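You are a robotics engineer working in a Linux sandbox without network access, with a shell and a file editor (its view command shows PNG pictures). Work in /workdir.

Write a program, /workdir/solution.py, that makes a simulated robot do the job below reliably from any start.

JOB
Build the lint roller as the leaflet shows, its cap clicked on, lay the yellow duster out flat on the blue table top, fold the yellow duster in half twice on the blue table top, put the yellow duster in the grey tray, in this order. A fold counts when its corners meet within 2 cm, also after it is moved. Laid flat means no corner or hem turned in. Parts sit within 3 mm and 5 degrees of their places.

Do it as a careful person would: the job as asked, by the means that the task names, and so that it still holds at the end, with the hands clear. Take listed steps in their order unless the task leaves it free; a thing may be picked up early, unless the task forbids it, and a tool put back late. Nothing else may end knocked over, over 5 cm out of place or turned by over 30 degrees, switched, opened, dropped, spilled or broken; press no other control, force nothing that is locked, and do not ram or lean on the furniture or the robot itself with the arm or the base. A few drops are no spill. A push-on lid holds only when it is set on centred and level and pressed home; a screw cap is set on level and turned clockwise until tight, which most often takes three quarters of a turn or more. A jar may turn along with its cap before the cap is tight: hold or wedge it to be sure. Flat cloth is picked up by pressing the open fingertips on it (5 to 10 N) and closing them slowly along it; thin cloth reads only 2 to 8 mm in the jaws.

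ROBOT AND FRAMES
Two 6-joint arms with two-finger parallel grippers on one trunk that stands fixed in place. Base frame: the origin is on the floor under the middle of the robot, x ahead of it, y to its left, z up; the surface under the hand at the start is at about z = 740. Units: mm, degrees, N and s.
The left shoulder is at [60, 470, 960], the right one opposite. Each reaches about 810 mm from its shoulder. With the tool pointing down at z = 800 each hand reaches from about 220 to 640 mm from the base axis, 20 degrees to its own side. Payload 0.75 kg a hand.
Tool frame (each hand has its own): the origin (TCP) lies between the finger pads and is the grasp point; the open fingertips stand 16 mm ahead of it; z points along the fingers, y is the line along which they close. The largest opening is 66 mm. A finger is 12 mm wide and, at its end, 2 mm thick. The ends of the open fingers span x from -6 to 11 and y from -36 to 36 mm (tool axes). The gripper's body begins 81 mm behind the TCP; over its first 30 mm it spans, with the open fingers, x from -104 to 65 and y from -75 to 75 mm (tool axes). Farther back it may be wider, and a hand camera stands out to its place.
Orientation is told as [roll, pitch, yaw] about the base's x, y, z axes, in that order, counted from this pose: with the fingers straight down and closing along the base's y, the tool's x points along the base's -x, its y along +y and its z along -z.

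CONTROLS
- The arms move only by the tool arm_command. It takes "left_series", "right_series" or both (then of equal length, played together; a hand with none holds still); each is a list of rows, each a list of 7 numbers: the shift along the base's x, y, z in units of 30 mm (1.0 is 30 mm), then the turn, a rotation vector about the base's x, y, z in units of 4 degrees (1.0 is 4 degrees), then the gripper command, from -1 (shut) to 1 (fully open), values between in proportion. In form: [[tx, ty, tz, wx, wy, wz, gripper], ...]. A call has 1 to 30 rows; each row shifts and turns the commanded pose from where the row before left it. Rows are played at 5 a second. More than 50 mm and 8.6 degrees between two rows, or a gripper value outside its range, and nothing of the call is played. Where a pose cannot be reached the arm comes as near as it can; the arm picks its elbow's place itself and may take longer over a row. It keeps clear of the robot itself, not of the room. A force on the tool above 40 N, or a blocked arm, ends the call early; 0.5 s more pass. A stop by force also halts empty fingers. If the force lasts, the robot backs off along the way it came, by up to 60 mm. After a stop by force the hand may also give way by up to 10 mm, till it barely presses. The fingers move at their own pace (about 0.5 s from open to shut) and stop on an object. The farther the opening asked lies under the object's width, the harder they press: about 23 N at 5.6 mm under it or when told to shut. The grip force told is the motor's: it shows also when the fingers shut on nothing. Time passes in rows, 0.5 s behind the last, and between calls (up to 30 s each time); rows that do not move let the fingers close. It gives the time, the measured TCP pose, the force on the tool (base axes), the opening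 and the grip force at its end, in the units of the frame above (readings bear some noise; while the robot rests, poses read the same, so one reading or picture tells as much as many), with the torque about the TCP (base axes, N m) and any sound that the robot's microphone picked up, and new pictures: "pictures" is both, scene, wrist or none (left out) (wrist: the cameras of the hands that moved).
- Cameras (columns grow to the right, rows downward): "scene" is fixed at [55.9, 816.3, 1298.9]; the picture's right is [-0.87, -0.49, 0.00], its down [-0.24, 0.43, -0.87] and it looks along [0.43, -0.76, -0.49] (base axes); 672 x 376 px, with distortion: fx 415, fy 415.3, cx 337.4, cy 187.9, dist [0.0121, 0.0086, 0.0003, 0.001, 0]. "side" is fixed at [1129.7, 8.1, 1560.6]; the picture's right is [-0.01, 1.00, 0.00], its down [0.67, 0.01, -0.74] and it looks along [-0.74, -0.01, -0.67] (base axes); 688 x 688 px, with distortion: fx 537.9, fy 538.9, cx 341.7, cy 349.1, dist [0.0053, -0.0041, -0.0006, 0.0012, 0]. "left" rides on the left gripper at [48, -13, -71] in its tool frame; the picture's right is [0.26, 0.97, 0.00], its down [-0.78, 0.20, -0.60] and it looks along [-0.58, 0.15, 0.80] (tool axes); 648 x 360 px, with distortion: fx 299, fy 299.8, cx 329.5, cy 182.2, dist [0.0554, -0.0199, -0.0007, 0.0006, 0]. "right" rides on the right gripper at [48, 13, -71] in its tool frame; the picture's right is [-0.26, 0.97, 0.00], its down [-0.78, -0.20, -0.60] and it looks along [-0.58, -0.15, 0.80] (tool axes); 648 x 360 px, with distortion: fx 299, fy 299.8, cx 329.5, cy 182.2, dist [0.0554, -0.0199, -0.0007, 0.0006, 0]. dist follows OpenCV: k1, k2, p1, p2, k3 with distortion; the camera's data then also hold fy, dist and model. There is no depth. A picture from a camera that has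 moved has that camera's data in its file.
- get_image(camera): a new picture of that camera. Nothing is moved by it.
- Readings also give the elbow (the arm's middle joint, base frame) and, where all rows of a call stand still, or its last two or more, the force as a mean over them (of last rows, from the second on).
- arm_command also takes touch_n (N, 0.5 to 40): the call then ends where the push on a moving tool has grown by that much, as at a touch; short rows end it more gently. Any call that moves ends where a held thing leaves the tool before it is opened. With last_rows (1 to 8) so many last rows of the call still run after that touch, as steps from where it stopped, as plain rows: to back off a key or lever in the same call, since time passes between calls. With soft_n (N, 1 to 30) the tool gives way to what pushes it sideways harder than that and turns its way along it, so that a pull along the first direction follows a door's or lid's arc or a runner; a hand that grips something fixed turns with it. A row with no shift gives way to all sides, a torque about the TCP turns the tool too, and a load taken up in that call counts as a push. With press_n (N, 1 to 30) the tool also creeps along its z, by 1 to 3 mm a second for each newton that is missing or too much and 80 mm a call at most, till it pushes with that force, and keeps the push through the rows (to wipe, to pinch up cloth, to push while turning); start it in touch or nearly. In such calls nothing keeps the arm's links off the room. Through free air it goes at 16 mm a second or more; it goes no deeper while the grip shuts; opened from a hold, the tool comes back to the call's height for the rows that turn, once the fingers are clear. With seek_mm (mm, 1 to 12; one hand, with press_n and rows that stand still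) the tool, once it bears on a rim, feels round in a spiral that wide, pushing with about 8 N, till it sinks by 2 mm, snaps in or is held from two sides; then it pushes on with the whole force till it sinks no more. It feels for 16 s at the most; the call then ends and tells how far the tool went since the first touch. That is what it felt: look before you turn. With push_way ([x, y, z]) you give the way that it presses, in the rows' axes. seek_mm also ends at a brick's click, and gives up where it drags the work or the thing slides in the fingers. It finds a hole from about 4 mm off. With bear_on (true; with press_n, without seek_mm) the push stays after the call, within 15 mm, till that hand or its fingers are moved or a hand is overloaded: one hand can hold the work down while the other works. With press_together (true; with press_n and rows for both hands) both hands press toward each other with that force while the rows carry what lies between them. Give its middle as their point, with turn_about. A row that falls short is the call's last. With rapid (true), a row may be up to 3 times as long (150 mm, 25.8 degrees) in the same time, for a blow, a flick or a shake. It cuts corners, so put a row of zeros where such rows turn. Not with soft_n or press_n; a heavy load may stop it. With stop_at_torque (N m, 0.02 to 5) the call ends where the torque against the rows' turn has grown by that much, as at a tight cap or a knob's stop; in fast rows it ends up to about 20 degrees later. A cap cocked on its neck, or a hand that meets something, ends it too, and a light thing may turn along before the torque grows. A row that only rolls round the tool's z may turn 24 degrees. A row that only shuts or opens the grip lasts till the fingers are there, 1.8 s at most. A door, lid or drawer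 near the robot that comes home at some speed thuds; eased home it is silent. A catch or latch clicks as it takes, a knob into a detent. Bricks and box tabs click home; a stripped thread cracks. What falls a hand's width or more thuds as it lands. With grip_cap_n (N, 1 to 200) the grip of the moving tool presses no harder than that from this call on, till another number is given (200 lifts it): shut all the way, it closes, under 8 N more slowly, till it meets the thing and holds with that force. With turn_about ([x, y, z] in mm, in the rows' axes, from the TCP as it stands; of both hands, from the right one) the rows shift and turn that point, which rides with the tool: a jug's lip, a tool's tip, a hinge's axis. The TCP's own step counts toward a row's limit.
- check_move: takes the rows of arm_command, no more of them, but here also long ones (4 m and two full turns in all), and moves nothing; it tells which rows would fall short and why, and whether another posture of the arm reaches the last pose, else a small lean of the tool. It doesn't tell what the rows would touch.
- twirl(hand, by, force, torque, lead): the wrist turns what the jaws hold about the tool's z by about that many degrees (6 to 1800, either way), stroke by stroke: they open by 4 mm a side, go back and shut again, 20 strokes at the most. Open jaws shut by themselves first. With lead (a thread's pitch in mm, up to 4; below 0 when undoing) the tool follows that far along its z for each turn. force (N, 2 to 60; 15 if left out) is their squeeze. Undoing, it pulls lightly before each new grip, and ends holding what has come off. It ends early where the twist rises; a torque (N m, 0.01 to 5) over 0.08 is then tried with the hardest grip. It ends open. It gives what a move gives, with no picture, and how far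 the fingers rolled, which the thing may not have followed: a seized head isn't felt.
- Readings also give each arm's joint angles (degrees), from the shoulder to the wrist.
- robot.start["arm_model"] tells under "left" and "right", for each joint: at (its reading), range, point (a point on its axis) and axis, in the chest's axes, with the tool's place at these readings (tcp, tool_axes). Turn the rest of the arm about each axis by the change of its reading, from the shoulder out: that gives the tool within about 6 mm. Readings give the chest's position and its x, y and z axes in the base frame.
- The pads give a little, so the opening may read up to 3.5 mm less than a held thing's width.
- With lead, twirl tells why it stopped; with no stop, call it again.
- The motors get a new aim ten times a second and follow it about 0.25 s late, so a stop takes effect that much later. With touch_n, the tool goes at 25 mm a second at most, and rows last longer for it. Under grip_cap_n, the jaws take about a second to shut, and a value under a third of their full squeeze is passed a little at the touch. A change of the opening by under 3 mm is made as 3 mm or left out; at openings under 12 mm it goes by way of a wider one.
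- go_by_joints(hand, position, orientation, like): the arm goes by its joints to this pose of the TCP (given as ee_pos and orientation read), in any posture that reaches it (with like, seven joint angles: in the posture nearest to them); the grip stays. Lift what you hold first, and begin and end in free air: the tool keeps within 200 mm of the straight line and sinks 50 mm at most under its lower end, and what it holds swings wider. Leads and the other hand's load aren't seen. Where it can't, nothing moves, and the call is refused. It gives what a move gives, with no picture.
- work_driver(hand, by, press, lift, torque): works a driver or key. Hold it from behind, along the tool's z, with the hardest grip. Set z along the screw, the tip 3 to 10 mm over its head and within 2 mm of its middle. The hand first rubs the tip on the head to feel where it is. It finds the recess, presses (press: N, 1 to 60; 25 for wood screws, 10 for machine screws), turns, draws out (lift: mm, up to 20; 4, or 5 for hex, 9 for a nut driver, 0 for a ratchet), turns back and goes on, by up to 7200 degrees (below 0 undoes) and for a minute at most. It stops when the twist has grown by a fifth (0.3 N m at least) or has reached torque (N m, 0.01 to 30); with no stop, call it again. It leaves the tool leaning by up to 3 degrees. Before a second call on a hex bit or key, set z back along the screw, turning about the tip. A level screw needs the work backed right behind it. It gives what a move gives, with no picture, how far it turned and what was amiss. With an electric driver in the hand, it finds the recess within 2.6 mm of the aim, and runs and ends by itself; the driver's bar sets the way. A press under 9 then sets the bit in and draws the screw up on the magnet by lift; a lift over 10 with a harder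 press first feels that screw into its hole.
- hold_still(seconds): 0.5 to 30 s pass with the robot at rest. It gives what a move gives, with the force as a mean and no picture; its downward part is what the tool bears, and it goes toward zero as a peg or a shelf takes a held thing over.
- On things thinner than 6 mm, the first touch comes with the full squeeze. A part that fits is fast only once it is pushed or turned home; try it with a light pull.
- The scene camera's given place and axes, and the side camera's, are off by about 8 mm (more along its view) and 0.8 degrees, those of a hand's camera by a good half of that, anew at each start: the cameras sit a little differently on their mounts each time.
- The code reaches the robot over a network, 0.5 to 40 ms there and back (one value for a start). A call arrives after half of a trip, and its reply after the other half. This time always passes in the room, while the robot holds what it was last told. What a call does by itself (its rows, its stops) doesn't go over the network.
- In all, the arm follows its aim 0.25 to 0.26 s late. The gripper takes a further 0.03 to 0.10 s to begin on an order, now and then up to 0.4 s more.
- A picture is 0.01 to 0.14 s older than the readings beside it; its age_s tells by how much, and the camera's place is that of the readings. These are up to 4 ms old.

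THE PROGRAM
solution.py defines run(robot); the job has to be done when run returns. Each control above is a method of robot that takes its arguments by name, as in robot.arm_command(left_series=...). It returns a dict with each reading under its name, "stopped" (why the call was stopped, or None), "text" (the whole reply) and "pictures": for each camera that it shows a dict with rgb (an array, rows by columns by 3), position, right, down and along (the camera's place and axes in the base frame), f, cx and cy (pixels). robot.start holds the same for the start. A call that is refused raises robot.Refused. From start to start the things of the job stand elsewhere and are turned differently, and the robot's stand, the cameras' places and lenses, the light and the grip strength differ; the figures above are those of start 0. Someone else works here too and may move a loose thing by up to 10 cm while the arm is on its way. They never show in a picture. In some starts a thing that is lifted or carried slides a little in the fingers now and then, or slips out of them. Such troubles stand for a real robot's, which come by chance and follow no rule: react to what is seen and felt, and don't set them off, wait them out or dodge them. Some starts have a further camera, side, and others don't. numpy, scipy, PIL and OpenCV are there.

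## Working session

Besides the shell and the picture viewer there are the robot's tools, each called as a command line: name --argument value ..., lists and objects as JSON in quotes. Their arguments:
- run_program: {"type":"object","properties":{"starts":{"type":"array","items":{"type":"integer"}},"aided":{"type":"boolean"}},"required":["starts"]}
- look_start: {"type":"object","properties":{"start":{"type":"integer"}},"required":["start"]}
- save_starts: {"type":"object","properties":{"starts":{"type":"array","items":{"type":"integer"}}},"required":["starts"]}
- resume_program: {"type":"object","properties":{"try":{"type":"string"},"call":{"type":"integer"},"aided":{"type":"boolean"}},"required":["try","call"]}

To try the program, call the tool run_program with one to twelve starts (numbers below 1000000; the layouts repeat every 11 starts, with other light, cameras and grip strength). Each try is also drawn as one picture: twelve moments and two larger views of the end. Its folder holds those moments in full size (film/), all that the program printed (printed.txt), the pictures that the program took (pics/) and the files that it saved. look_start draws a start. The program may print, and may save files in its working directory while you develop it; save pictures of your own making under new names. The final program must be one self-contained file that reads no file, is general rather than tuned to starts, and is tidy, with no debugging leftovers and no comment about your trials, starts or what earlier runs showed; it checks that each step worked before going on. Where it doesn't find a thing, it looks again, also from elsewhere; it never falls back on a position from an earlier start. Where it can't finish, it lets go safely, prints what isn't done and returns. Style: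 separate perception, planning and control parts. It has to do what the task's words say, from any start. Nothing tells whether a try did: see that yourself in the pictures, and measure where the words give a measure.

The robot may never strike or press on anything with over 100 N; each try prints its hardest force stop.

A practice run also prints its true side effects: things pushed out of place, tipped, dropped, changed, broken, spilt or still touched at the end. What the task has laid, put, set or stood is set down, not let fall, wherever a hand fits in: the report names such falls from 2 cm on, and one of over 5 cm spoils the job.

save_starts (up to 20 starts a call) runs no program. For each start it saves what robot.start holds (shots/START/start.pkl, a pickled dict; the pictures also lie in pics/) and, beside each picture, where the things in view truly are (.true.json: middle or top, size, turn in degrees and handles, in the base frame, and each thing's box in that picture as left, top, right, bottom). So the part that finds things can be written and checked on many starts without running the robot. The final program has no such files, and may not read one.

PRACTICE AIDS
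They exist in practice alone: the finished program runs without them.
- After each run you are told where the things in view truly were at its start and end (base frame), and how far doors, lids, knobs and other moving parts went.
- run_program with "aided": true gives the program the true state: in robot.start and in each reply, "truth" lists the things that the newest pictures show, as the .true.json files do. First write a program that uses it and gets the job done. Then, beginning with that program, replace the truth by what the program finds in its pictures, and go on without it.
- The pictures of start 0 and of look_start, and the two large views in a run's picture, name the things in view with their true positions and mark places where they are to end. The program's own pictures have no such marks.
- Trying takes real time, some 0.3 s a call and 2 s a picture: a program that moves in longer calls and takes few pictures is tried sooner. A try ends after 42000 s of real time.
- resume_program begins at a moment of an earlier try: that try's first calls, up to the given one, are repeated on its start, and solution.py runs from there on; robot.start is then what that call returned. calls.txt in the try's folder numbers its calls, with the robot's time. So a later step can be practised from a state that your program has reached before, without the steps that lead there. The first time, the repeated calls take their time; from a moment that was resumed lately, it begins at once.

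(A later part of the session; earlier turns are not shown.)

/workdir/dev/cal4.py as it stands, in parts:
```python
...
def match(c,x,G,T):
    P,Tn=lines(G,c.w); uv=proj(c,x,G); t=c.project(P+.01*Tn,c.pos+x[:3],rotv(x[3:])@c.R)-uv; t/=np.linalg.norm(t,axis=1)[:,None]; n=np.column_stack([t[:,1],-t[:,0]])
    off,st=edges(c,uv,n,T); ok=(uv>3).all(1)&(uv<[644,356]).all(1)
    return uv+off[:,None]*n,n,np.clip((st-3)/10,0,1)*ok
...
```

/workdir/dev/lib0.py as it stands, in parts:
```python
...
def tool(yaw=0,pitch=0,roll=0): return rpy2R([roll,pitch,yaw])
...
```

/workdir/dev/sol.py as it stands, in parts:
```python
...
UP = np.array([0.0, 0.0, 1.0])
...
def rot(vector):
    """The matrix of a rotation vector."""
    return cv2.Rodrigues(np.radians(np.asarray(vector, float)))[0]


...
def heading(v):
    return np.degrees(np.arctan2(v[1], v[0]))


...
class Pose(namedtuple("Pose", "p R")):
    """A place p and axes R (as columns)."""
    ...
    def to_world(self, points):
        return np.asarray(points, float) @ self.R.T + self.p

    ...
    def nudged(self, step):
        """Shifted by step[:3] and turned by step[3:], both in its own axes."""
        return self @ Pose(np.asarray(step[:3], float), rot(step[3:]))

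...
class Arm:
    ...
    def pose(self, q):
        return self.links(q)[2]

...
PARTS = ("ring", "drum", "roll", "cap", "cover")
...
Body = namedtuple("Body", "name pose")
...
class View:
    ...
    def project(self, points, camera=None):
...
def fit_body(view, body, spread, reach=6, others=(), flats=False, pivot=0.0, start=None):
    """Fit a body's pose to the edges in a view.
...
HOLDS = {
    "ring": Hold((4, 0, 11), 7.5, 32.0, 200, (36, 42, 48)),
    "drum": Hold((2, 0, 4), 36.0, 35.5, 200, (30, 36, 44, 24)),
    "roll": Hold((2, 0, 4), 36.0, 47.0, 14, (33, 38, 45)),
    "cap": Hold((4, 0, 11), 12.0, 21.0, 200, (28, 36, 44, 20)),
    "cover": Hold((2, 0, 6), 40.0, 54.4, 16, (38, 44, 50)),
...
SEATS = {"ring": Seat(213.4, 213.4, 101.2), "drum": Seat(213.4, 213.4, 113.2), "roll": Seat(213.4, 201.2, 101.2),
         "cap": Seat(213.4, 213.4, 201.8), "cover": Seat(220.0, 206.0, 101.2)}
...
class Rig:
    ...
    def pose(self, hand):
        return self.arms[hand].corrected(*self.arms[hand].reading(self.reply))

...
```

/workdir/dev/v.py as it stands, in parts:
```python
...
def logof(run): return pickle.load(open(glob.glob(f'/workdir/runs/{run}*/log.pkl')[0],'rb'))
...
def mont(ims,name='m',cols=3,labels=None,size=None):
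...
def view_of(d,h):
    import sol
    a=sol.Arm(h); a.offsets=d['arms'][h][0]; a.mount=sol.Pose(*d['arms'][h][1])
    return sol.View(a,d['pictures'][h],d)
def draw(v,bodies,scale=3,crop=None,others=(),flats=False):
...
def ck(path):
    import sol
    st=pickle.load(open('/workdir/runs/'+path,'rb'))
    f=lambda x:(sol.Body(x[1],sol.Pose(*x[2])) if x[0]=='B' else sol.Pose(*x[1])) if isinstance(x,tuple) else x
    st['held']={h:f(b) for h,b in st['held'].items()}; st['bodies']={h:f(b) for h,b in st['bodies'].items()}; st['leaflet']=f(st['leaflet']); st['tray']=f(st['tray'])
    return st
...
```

View /workdir/view/m.png

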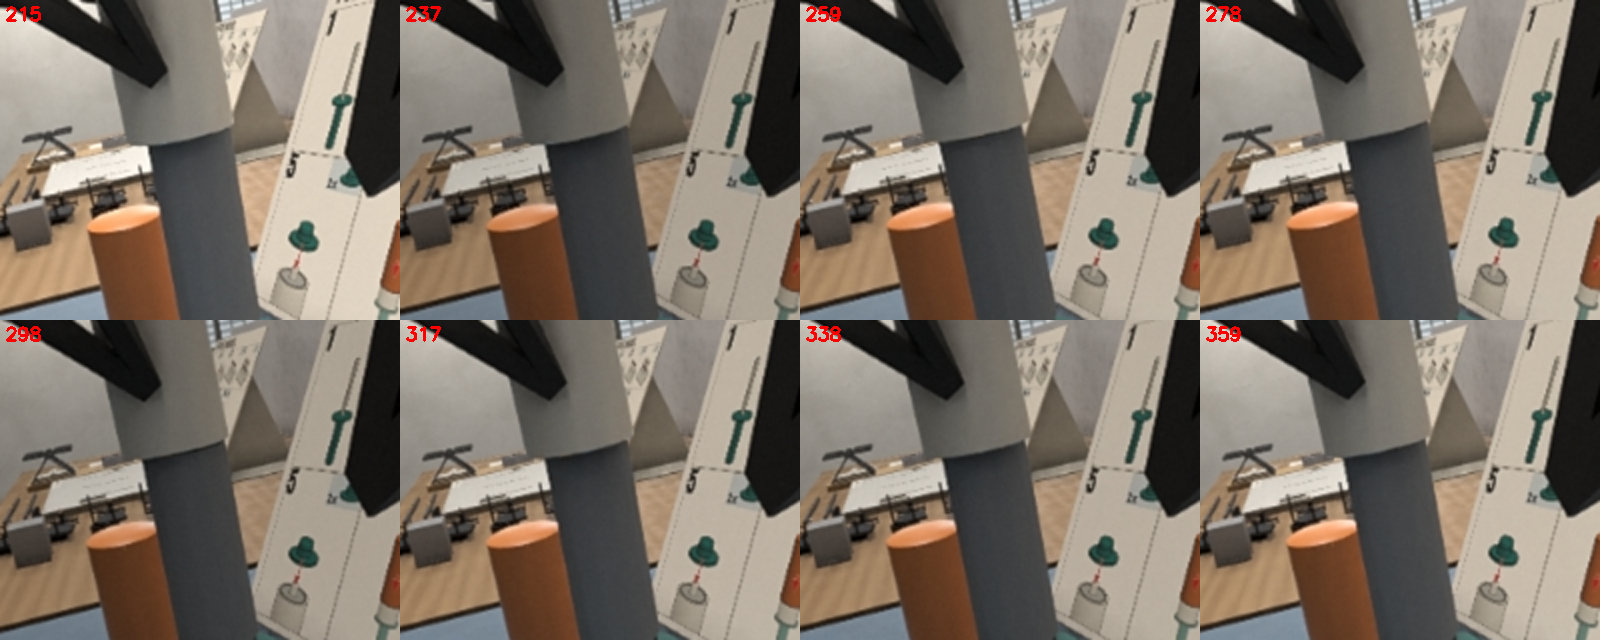

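```bash
cd /workdir/dev && cat > t6.py <<'E'
from v import *; import sol; from sol import *
np.set_printoptions(precision=2)
ims=[]
for run in ('012_start0','012_start2','012_start5'):
    L=logof(run); k=0
    for d in L:
        if d['tag'].endswith('put_on/look/play'):
            name=PARTS[k]; k+=1
            if name not in('ring','drum','roll'): continue
            st=ck(f'{run}/ck_{name}.pkl'); v=view_of(d,'left'); stand=st['bodies']['stand']
            oth=[b for n,b in st['bodies'].items() if n!='stand']
            f=fit_body(v,Body('handle',stand.pose),(3,3,3,.3,.3,1),4,oth,pivot=150)
            b=Body(name,f.body.pose.nudged([0,0,SEATS[name].home,0,0,0]))
            g=fit_body(v,b,(5,5,5,.2,.2,1),4,[Body('handle',f.body.pose)])
            az=rot([0,0,heading(v.tool.R[:,2])])
            print(run,name,round(f.quality,2),len(f.match.points),'handle',(f.body.pose.to_world(150*UP)-stand.pose.to_world(150*UP))@az,round(g.quality,2),'part',(g.body.pose.p-b.pose.p)@az,'vs known',(g.body.pose.p-stand.pose.to_world(SEATS[name].home*UP))@az)
            if name=='ring' and g.quality>.5:
                c=(np.array([647,359])-v.project(b.pose.p)).astype(int); ims.append(draw(v,[f.body,g.body],6,(c[0]-60,max(c[1]-70,0),c[0]+60,c[1]+45),[g.body]))
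    for d in L:
        if d['tag'].endswith('reach_for/look/play'): pass
mont(ims,cols=2)
E
python3 t6.py; grep -h sight ../runs/012_start*/out.txt | sed 's/.*sight//'
```

```text
012_start0 ring 0.86 208 handle [-0.06  0.06  0.05] 0.82 part [-1.35 -0.48  0.67] vs known [-1.4  -0.5   0.72]
012_start0 drum 0.92 58 handle [-0.12 -0.02  0.07] 0.92 part [-0.04  0.19 -0.04] vs known [-0.16  0.17  0.03]
012_start0 roll 0.92 18 handle [-0.16 -0.03  0.17] 0.4 part [ 9.12  1.18 -9.79] vs known [ 8.97  1.16 -9.62]
012_start2 ring 0.92 77 handle [-0.03 -0.    0.03] 0.0 part [0. 0. 0.] vs known [-0.07 -0.01  0.03]
012_start2 drum 0.79 94 handle [-0.05 -0.01  0.04] 0.91 part [-0.52  0.12  0.06] vs known [-0.57  0.11  0.1 ]
012_start2 roll 0.76 112 handle [-0.01  0.    0.02] 0.84 part [0.88 0.11 0.  ] vs known [0.88 0.08 0.02]
012_start5 ring 0.89 187 handle [-0.    0.01  0.02] 0.7 part [-1.12 -0.31  0.33] vs known [-1.14 -0.32  0.35]
012_start5 drum 0.81 62 handle [-0.   -0.01  0.  ] 0.85 part [ 0.08 -0.03 -0.09] vs known [ 0.08 -0.03 -0.09]
012_start5 roll 0.0 19 handle [0. 0. 0.] 0.05 part [-3.08 -1.86 -1.08] vs known [-3.08 -1.86 -1.08]
 ring [(0.93, 114)] [ 1.6 -0.6  0.8]
 drum [(0.96, 171), (0.96, 171)] [-0.2 -1.1  1.2]
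 roll [(0.89, 245), (0.89, 245)] [ 1.5 -0.7  0.7]
 cap [(0.74, 165), (0.72, 166)] [2.  0.6 0.9]
 cover [(0.99, 167), (0.99, 167)] [ 1.7 -0.6  0.4]
 ring [(0.94, 116)] [-0.1 -0.4 -0.2]
 drum [(0.87, 191), (0.87, 191)] [-0.3  0.1  0.9]
 roll [(0.92, 260), (0.92, 260)] [-0.2 -0.7 -0.1]
 cap [(0.83, 171), (0.83, 170)] [-0.3 -0.4  0.4]
 cover [(0.97, 177), (0.97, 178)] [ 1.  -1.2 -0.2]
 ring [(0.94, 121)] [ 2.  -0.1  0.4]
 drum [(0.8, 186), (0.8, 187)] [0.8 0.1 0.9]
 roll [(0.87, 246), (0.86, 246)] [2.  0.  1.6]
 cap [(0.55, 155), (0.55, 155)] [1.6 0.2 0.9]
 cover [(0.87, 166)] [0.8 1.2 0.4]
```

View /workdir/view/m.png

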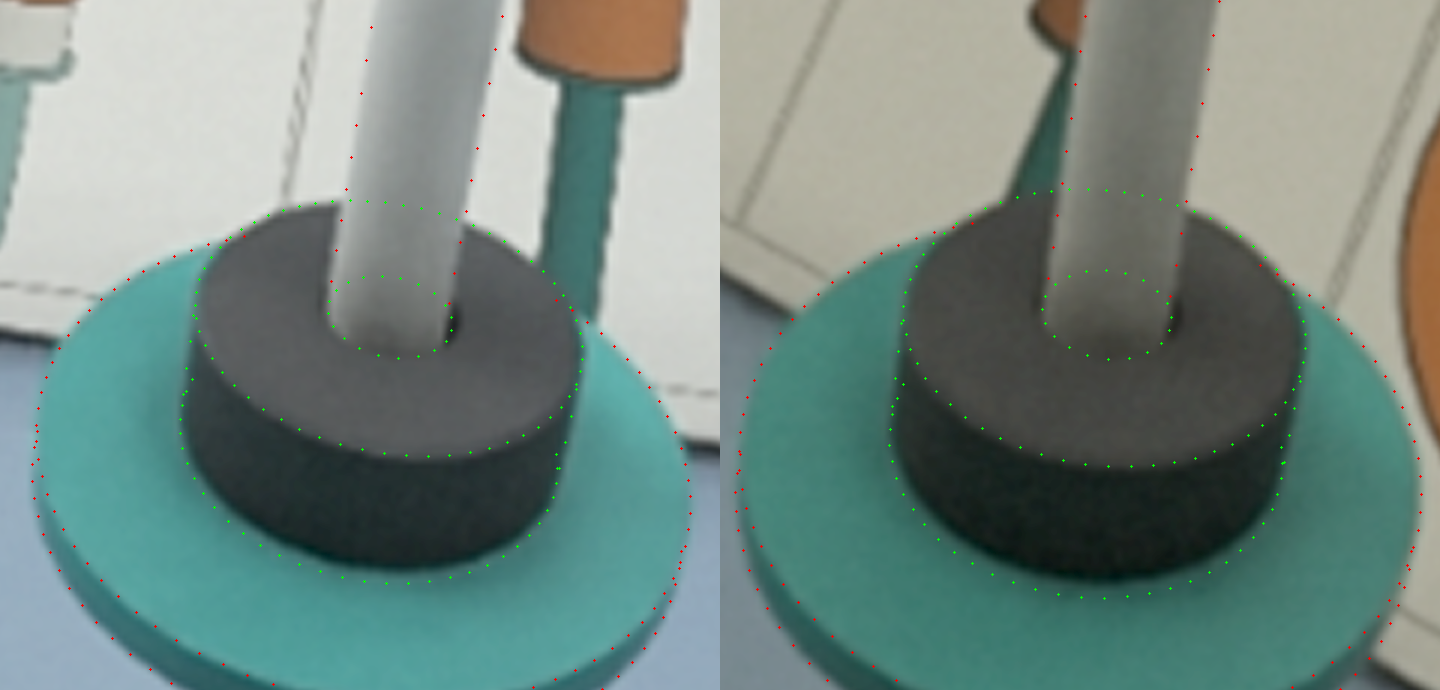

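```bash
cd /workdir/dev && cat > t7.py <<'E'
from v import *; import sol; from sol import *
np.set_printoptions(precision=2)
ims=[]
L=logof('012_start0'); st=ck('012_start0/ck_cap.pkl')
for run,n,name in (('012_start0',224,'cap'),('012_start0',265,'cap'),('012_start0',34,'ring')):
    d=[d for d in L if d['n']==n][0]; v=view_of(d,'left')
    b=ck('012_start0/ck_survey.pkl')['bodies'][name] if n!=265 else st['bodies']['cap']
    f=fit_body(v,b,(3,3,2,.3,.3,1),8)
    c=(np.array([647,359])-v.project(f.body.pose.p+6*UP)).astype(int); ims.append(draw(v,[f.body],6,(c[0]-54,c[1]-45,c[0]+54,c[1]+45)))
for n in (234,237,49):
    d=[d for d in L if d['n']==n][0]; v=view_of(d,'left'); name='cap' if n>100 else 'ring'
    p=v.tool.to_world((4,0,12))-HOLDS[name].height*UP
    f=fit_body(v,Body(name,Pose(p,np.eye(3))),(3,3,3,3,3,1),8)
    c=(np.array([647,359])-v.project(f.body.pose.p+6*UP)).astype(int); ims.append(draw(v,[f.body],4,(c[0]-81,c[1]-67,c[0]+81,c[1]+68)))
mont(ims,cols=3)
E
python3 t7.py
```

```text
(no output)
```

View /workdir/view/m.png

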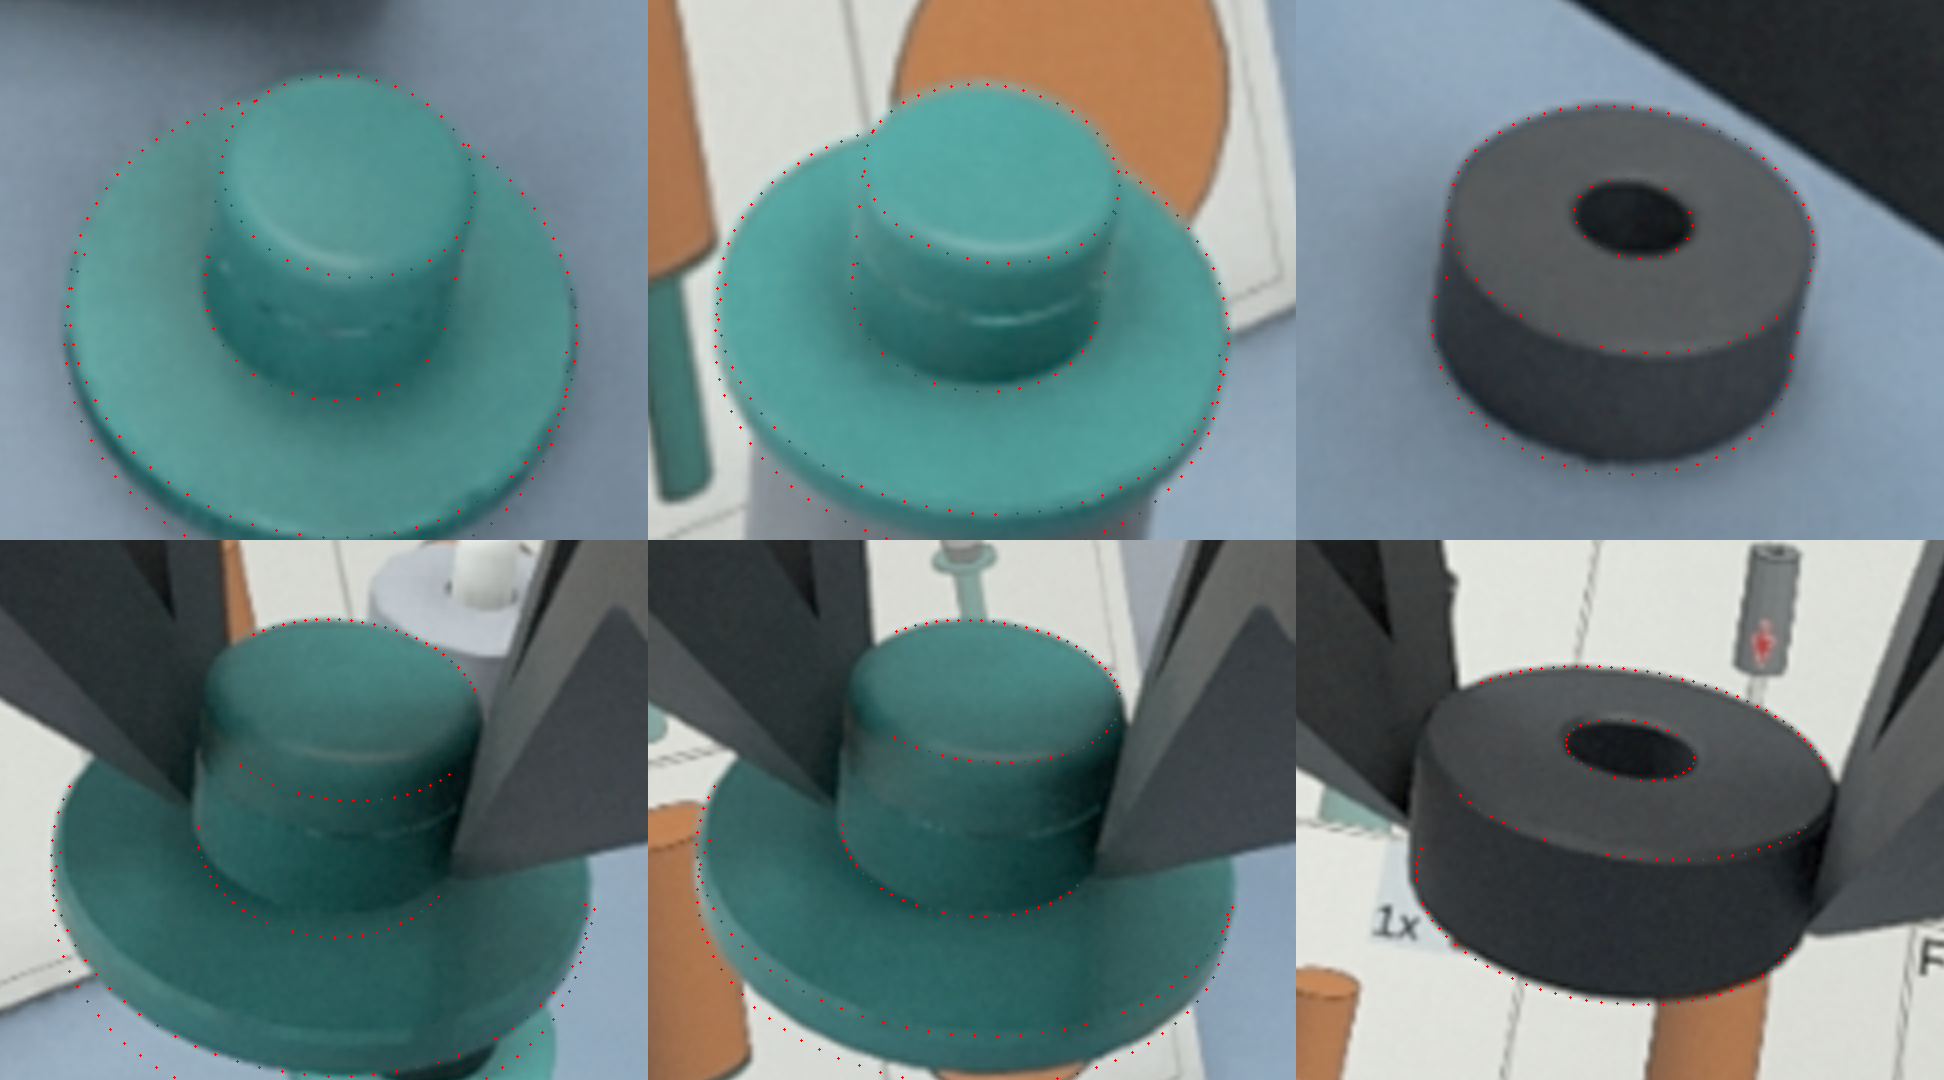

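```bash
cd /workdir && ls && wc -l src/*.py dev/*.py && cat build.py && cat dev/hooks.py
```

```text
build.py
dev
pics
runs
shots
solution.py
src
start0
tools_mont.py
view
   204 src/a_geometry.py
   362 src/b_vision.py
    62 src/c_scene.py
   198 src/e_planning.py
    95 src/f_control.py
    52 src/g_survey.py
   239 src/h_roller.py
    14 dev/cal1.py
    49 dev/cal2.py
    27 dev/cal3.py
    52 dev/cal4.py
   109 dev/fit0.py
    48 dev/hooks.py
    24 dev/hull.py
    27 dev/kin0.py
    71 dev/lib0.py
  1212 dev/sol.py
    16 dev/t1.py
     9 dev/t2.py
    12 dev/t3.py
    14 dev/t4.py
    14 dev/t5.py
    21 dev/t6.py
    15 dev/t7.py
    35 dev/v.py
     3 dev/x_build.py
    21 dev/x_peck.py
    25 dev/x_pick.py
    17 dev/x_servo.py
     8 dev/x_survey.py
  3055 total
import glob,sys
src=''.join(open(f).read() for f in sorted(glob.glob('/workdir/src/[a-z]_*.py')))
open('/workdir/dev/sol.py','w').write(src)
if len(sys.argv)>1:
    extra='' if sys.argv[1]=='final' else open('/workdir/dev/hooks.py').read()+(open(sys.argv[1]).read() if sys.argv[1]!='dev' else '')
    open('/workdir/solution.py','w').write(src+extra)


# ---------------- development hooks (never in the final file) ----------------
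import sys, pickle, time, traceback, os
np.set_printoptions(suppress=True, linewidth=200, precision=1)
NAMES={'lint roller handle':'stand','bearing ring':'ring','roller drum':'drum','fresh lint roll':'roll','roller end cap':'cap','roller cover':'cover','yellow duster':'duster','grey tray':'tray','leaflet':'leaflet'}
class Spy:
    def __init__(s, robot):
        s.r=robot; s.start=robot.start; s.Refused=robot.Refused; s.log=[]; s.truth={}; s.n=0; s.t0=time.time(); s.keep('start',{},robot.start)
    def keep(s,name,kw,r):
        d={k:v for k,v in r.items() if k!='text'}; d['call']=name; d['n']=s.n; d['kw']=kw
        f=sys._getframe(2); tags=[]
        while f and f.f_code.co_name!='run': tags.append(f.f_code.co_name); f=f.f_back
        d['tag']='/'.join(tags[::-1])
        if RIG[0] is not None: d['arms']={h:(a.offsets.copy(),tuple(a.mount)) for h,a in RIG[0].arms.items()}
        s.log.append(d)
        for t in r.get('truth',[]):
            if t['name'] in NAMES: s.truth[NAMES[t['name']]]=t
        if r.get('stopped') or r.get('heard'): print(f'  [{s.n}] {d["tag"]} stop:',r.get('stopped'),'| sound:',r.get('heard'))
    def __getattr__(s,name):
        def call(**kw):
            r=getattr(s.r,name)(**kw); s.n+=1; s.keep(name,kw,r); return r
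        return call
RIG=[None]; SPY=[None]
def note(*a): print(f'[{SPY[0].n}] t={RIG[0].reply["time_s"]:.0f} rt={time.time()-SPY[0].t0:.0f}',*a)
def plain(x):
    if isinstance(x,Body): return ('B',x.name,tuple(x.pose))
    if isinstance(x,Pose): return ('P',tuple(x))
    return x
def unplain(x):
    if isinstance(x,tuple) and isinstance(x[0],str): return Body(x[1],Pose(*x[2])) if x[0]=='B' else Pose(*x[1])
    return x
def checkpoint(rig,name):
    st=dict(n=SPY[0].n,arms={h:(a.offsets,tuple(a.mount)) for h,a in rig.arms.items()},openings=dict(rig.openings),held={h:plain(b) for h,b in rig.held.items()},
            bodies={n:plain(b) for n,b in rig.scene.bodies.items()},leaflet=plain(rig.scene.leaflet),tray=plain(rig.scene.tray))
    pickle.dump(st,open(f'ck_{name}.pkl','wb')); note('checkpoint',name)
def restore(rig,path):
    st=pickle.load(open(path,'rb'))
    for h,(o,m) in st['arms'].items(): rig.arms[h].offsets=o; rig.arms[h].mount=Pose(*m)
    rig.openings=st['openings']; rig.held={h:unplain(b) for h,b in st['held'].items()}
    rig.scene.bodies={n:unplain(b) for n,b in st['bodies'].items()}; rig.scene.leaflet=unplain(st['leaflet']); rig.scene.tray=unplain(st['tray'])
    SPY[0].n=st['n']
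def run(robot):
    sys.stdout=open('out.txt','w',buffering=1)
    spy=SPY[0]=Spy(robot); rig=RIG[0]=Rig(spy)
    try: main(rig,spy)
    except Exception: traceback.print_exc(file=sys.stdout)
    pickle.dump(spy.log,open('log.pkl','wb'))
```

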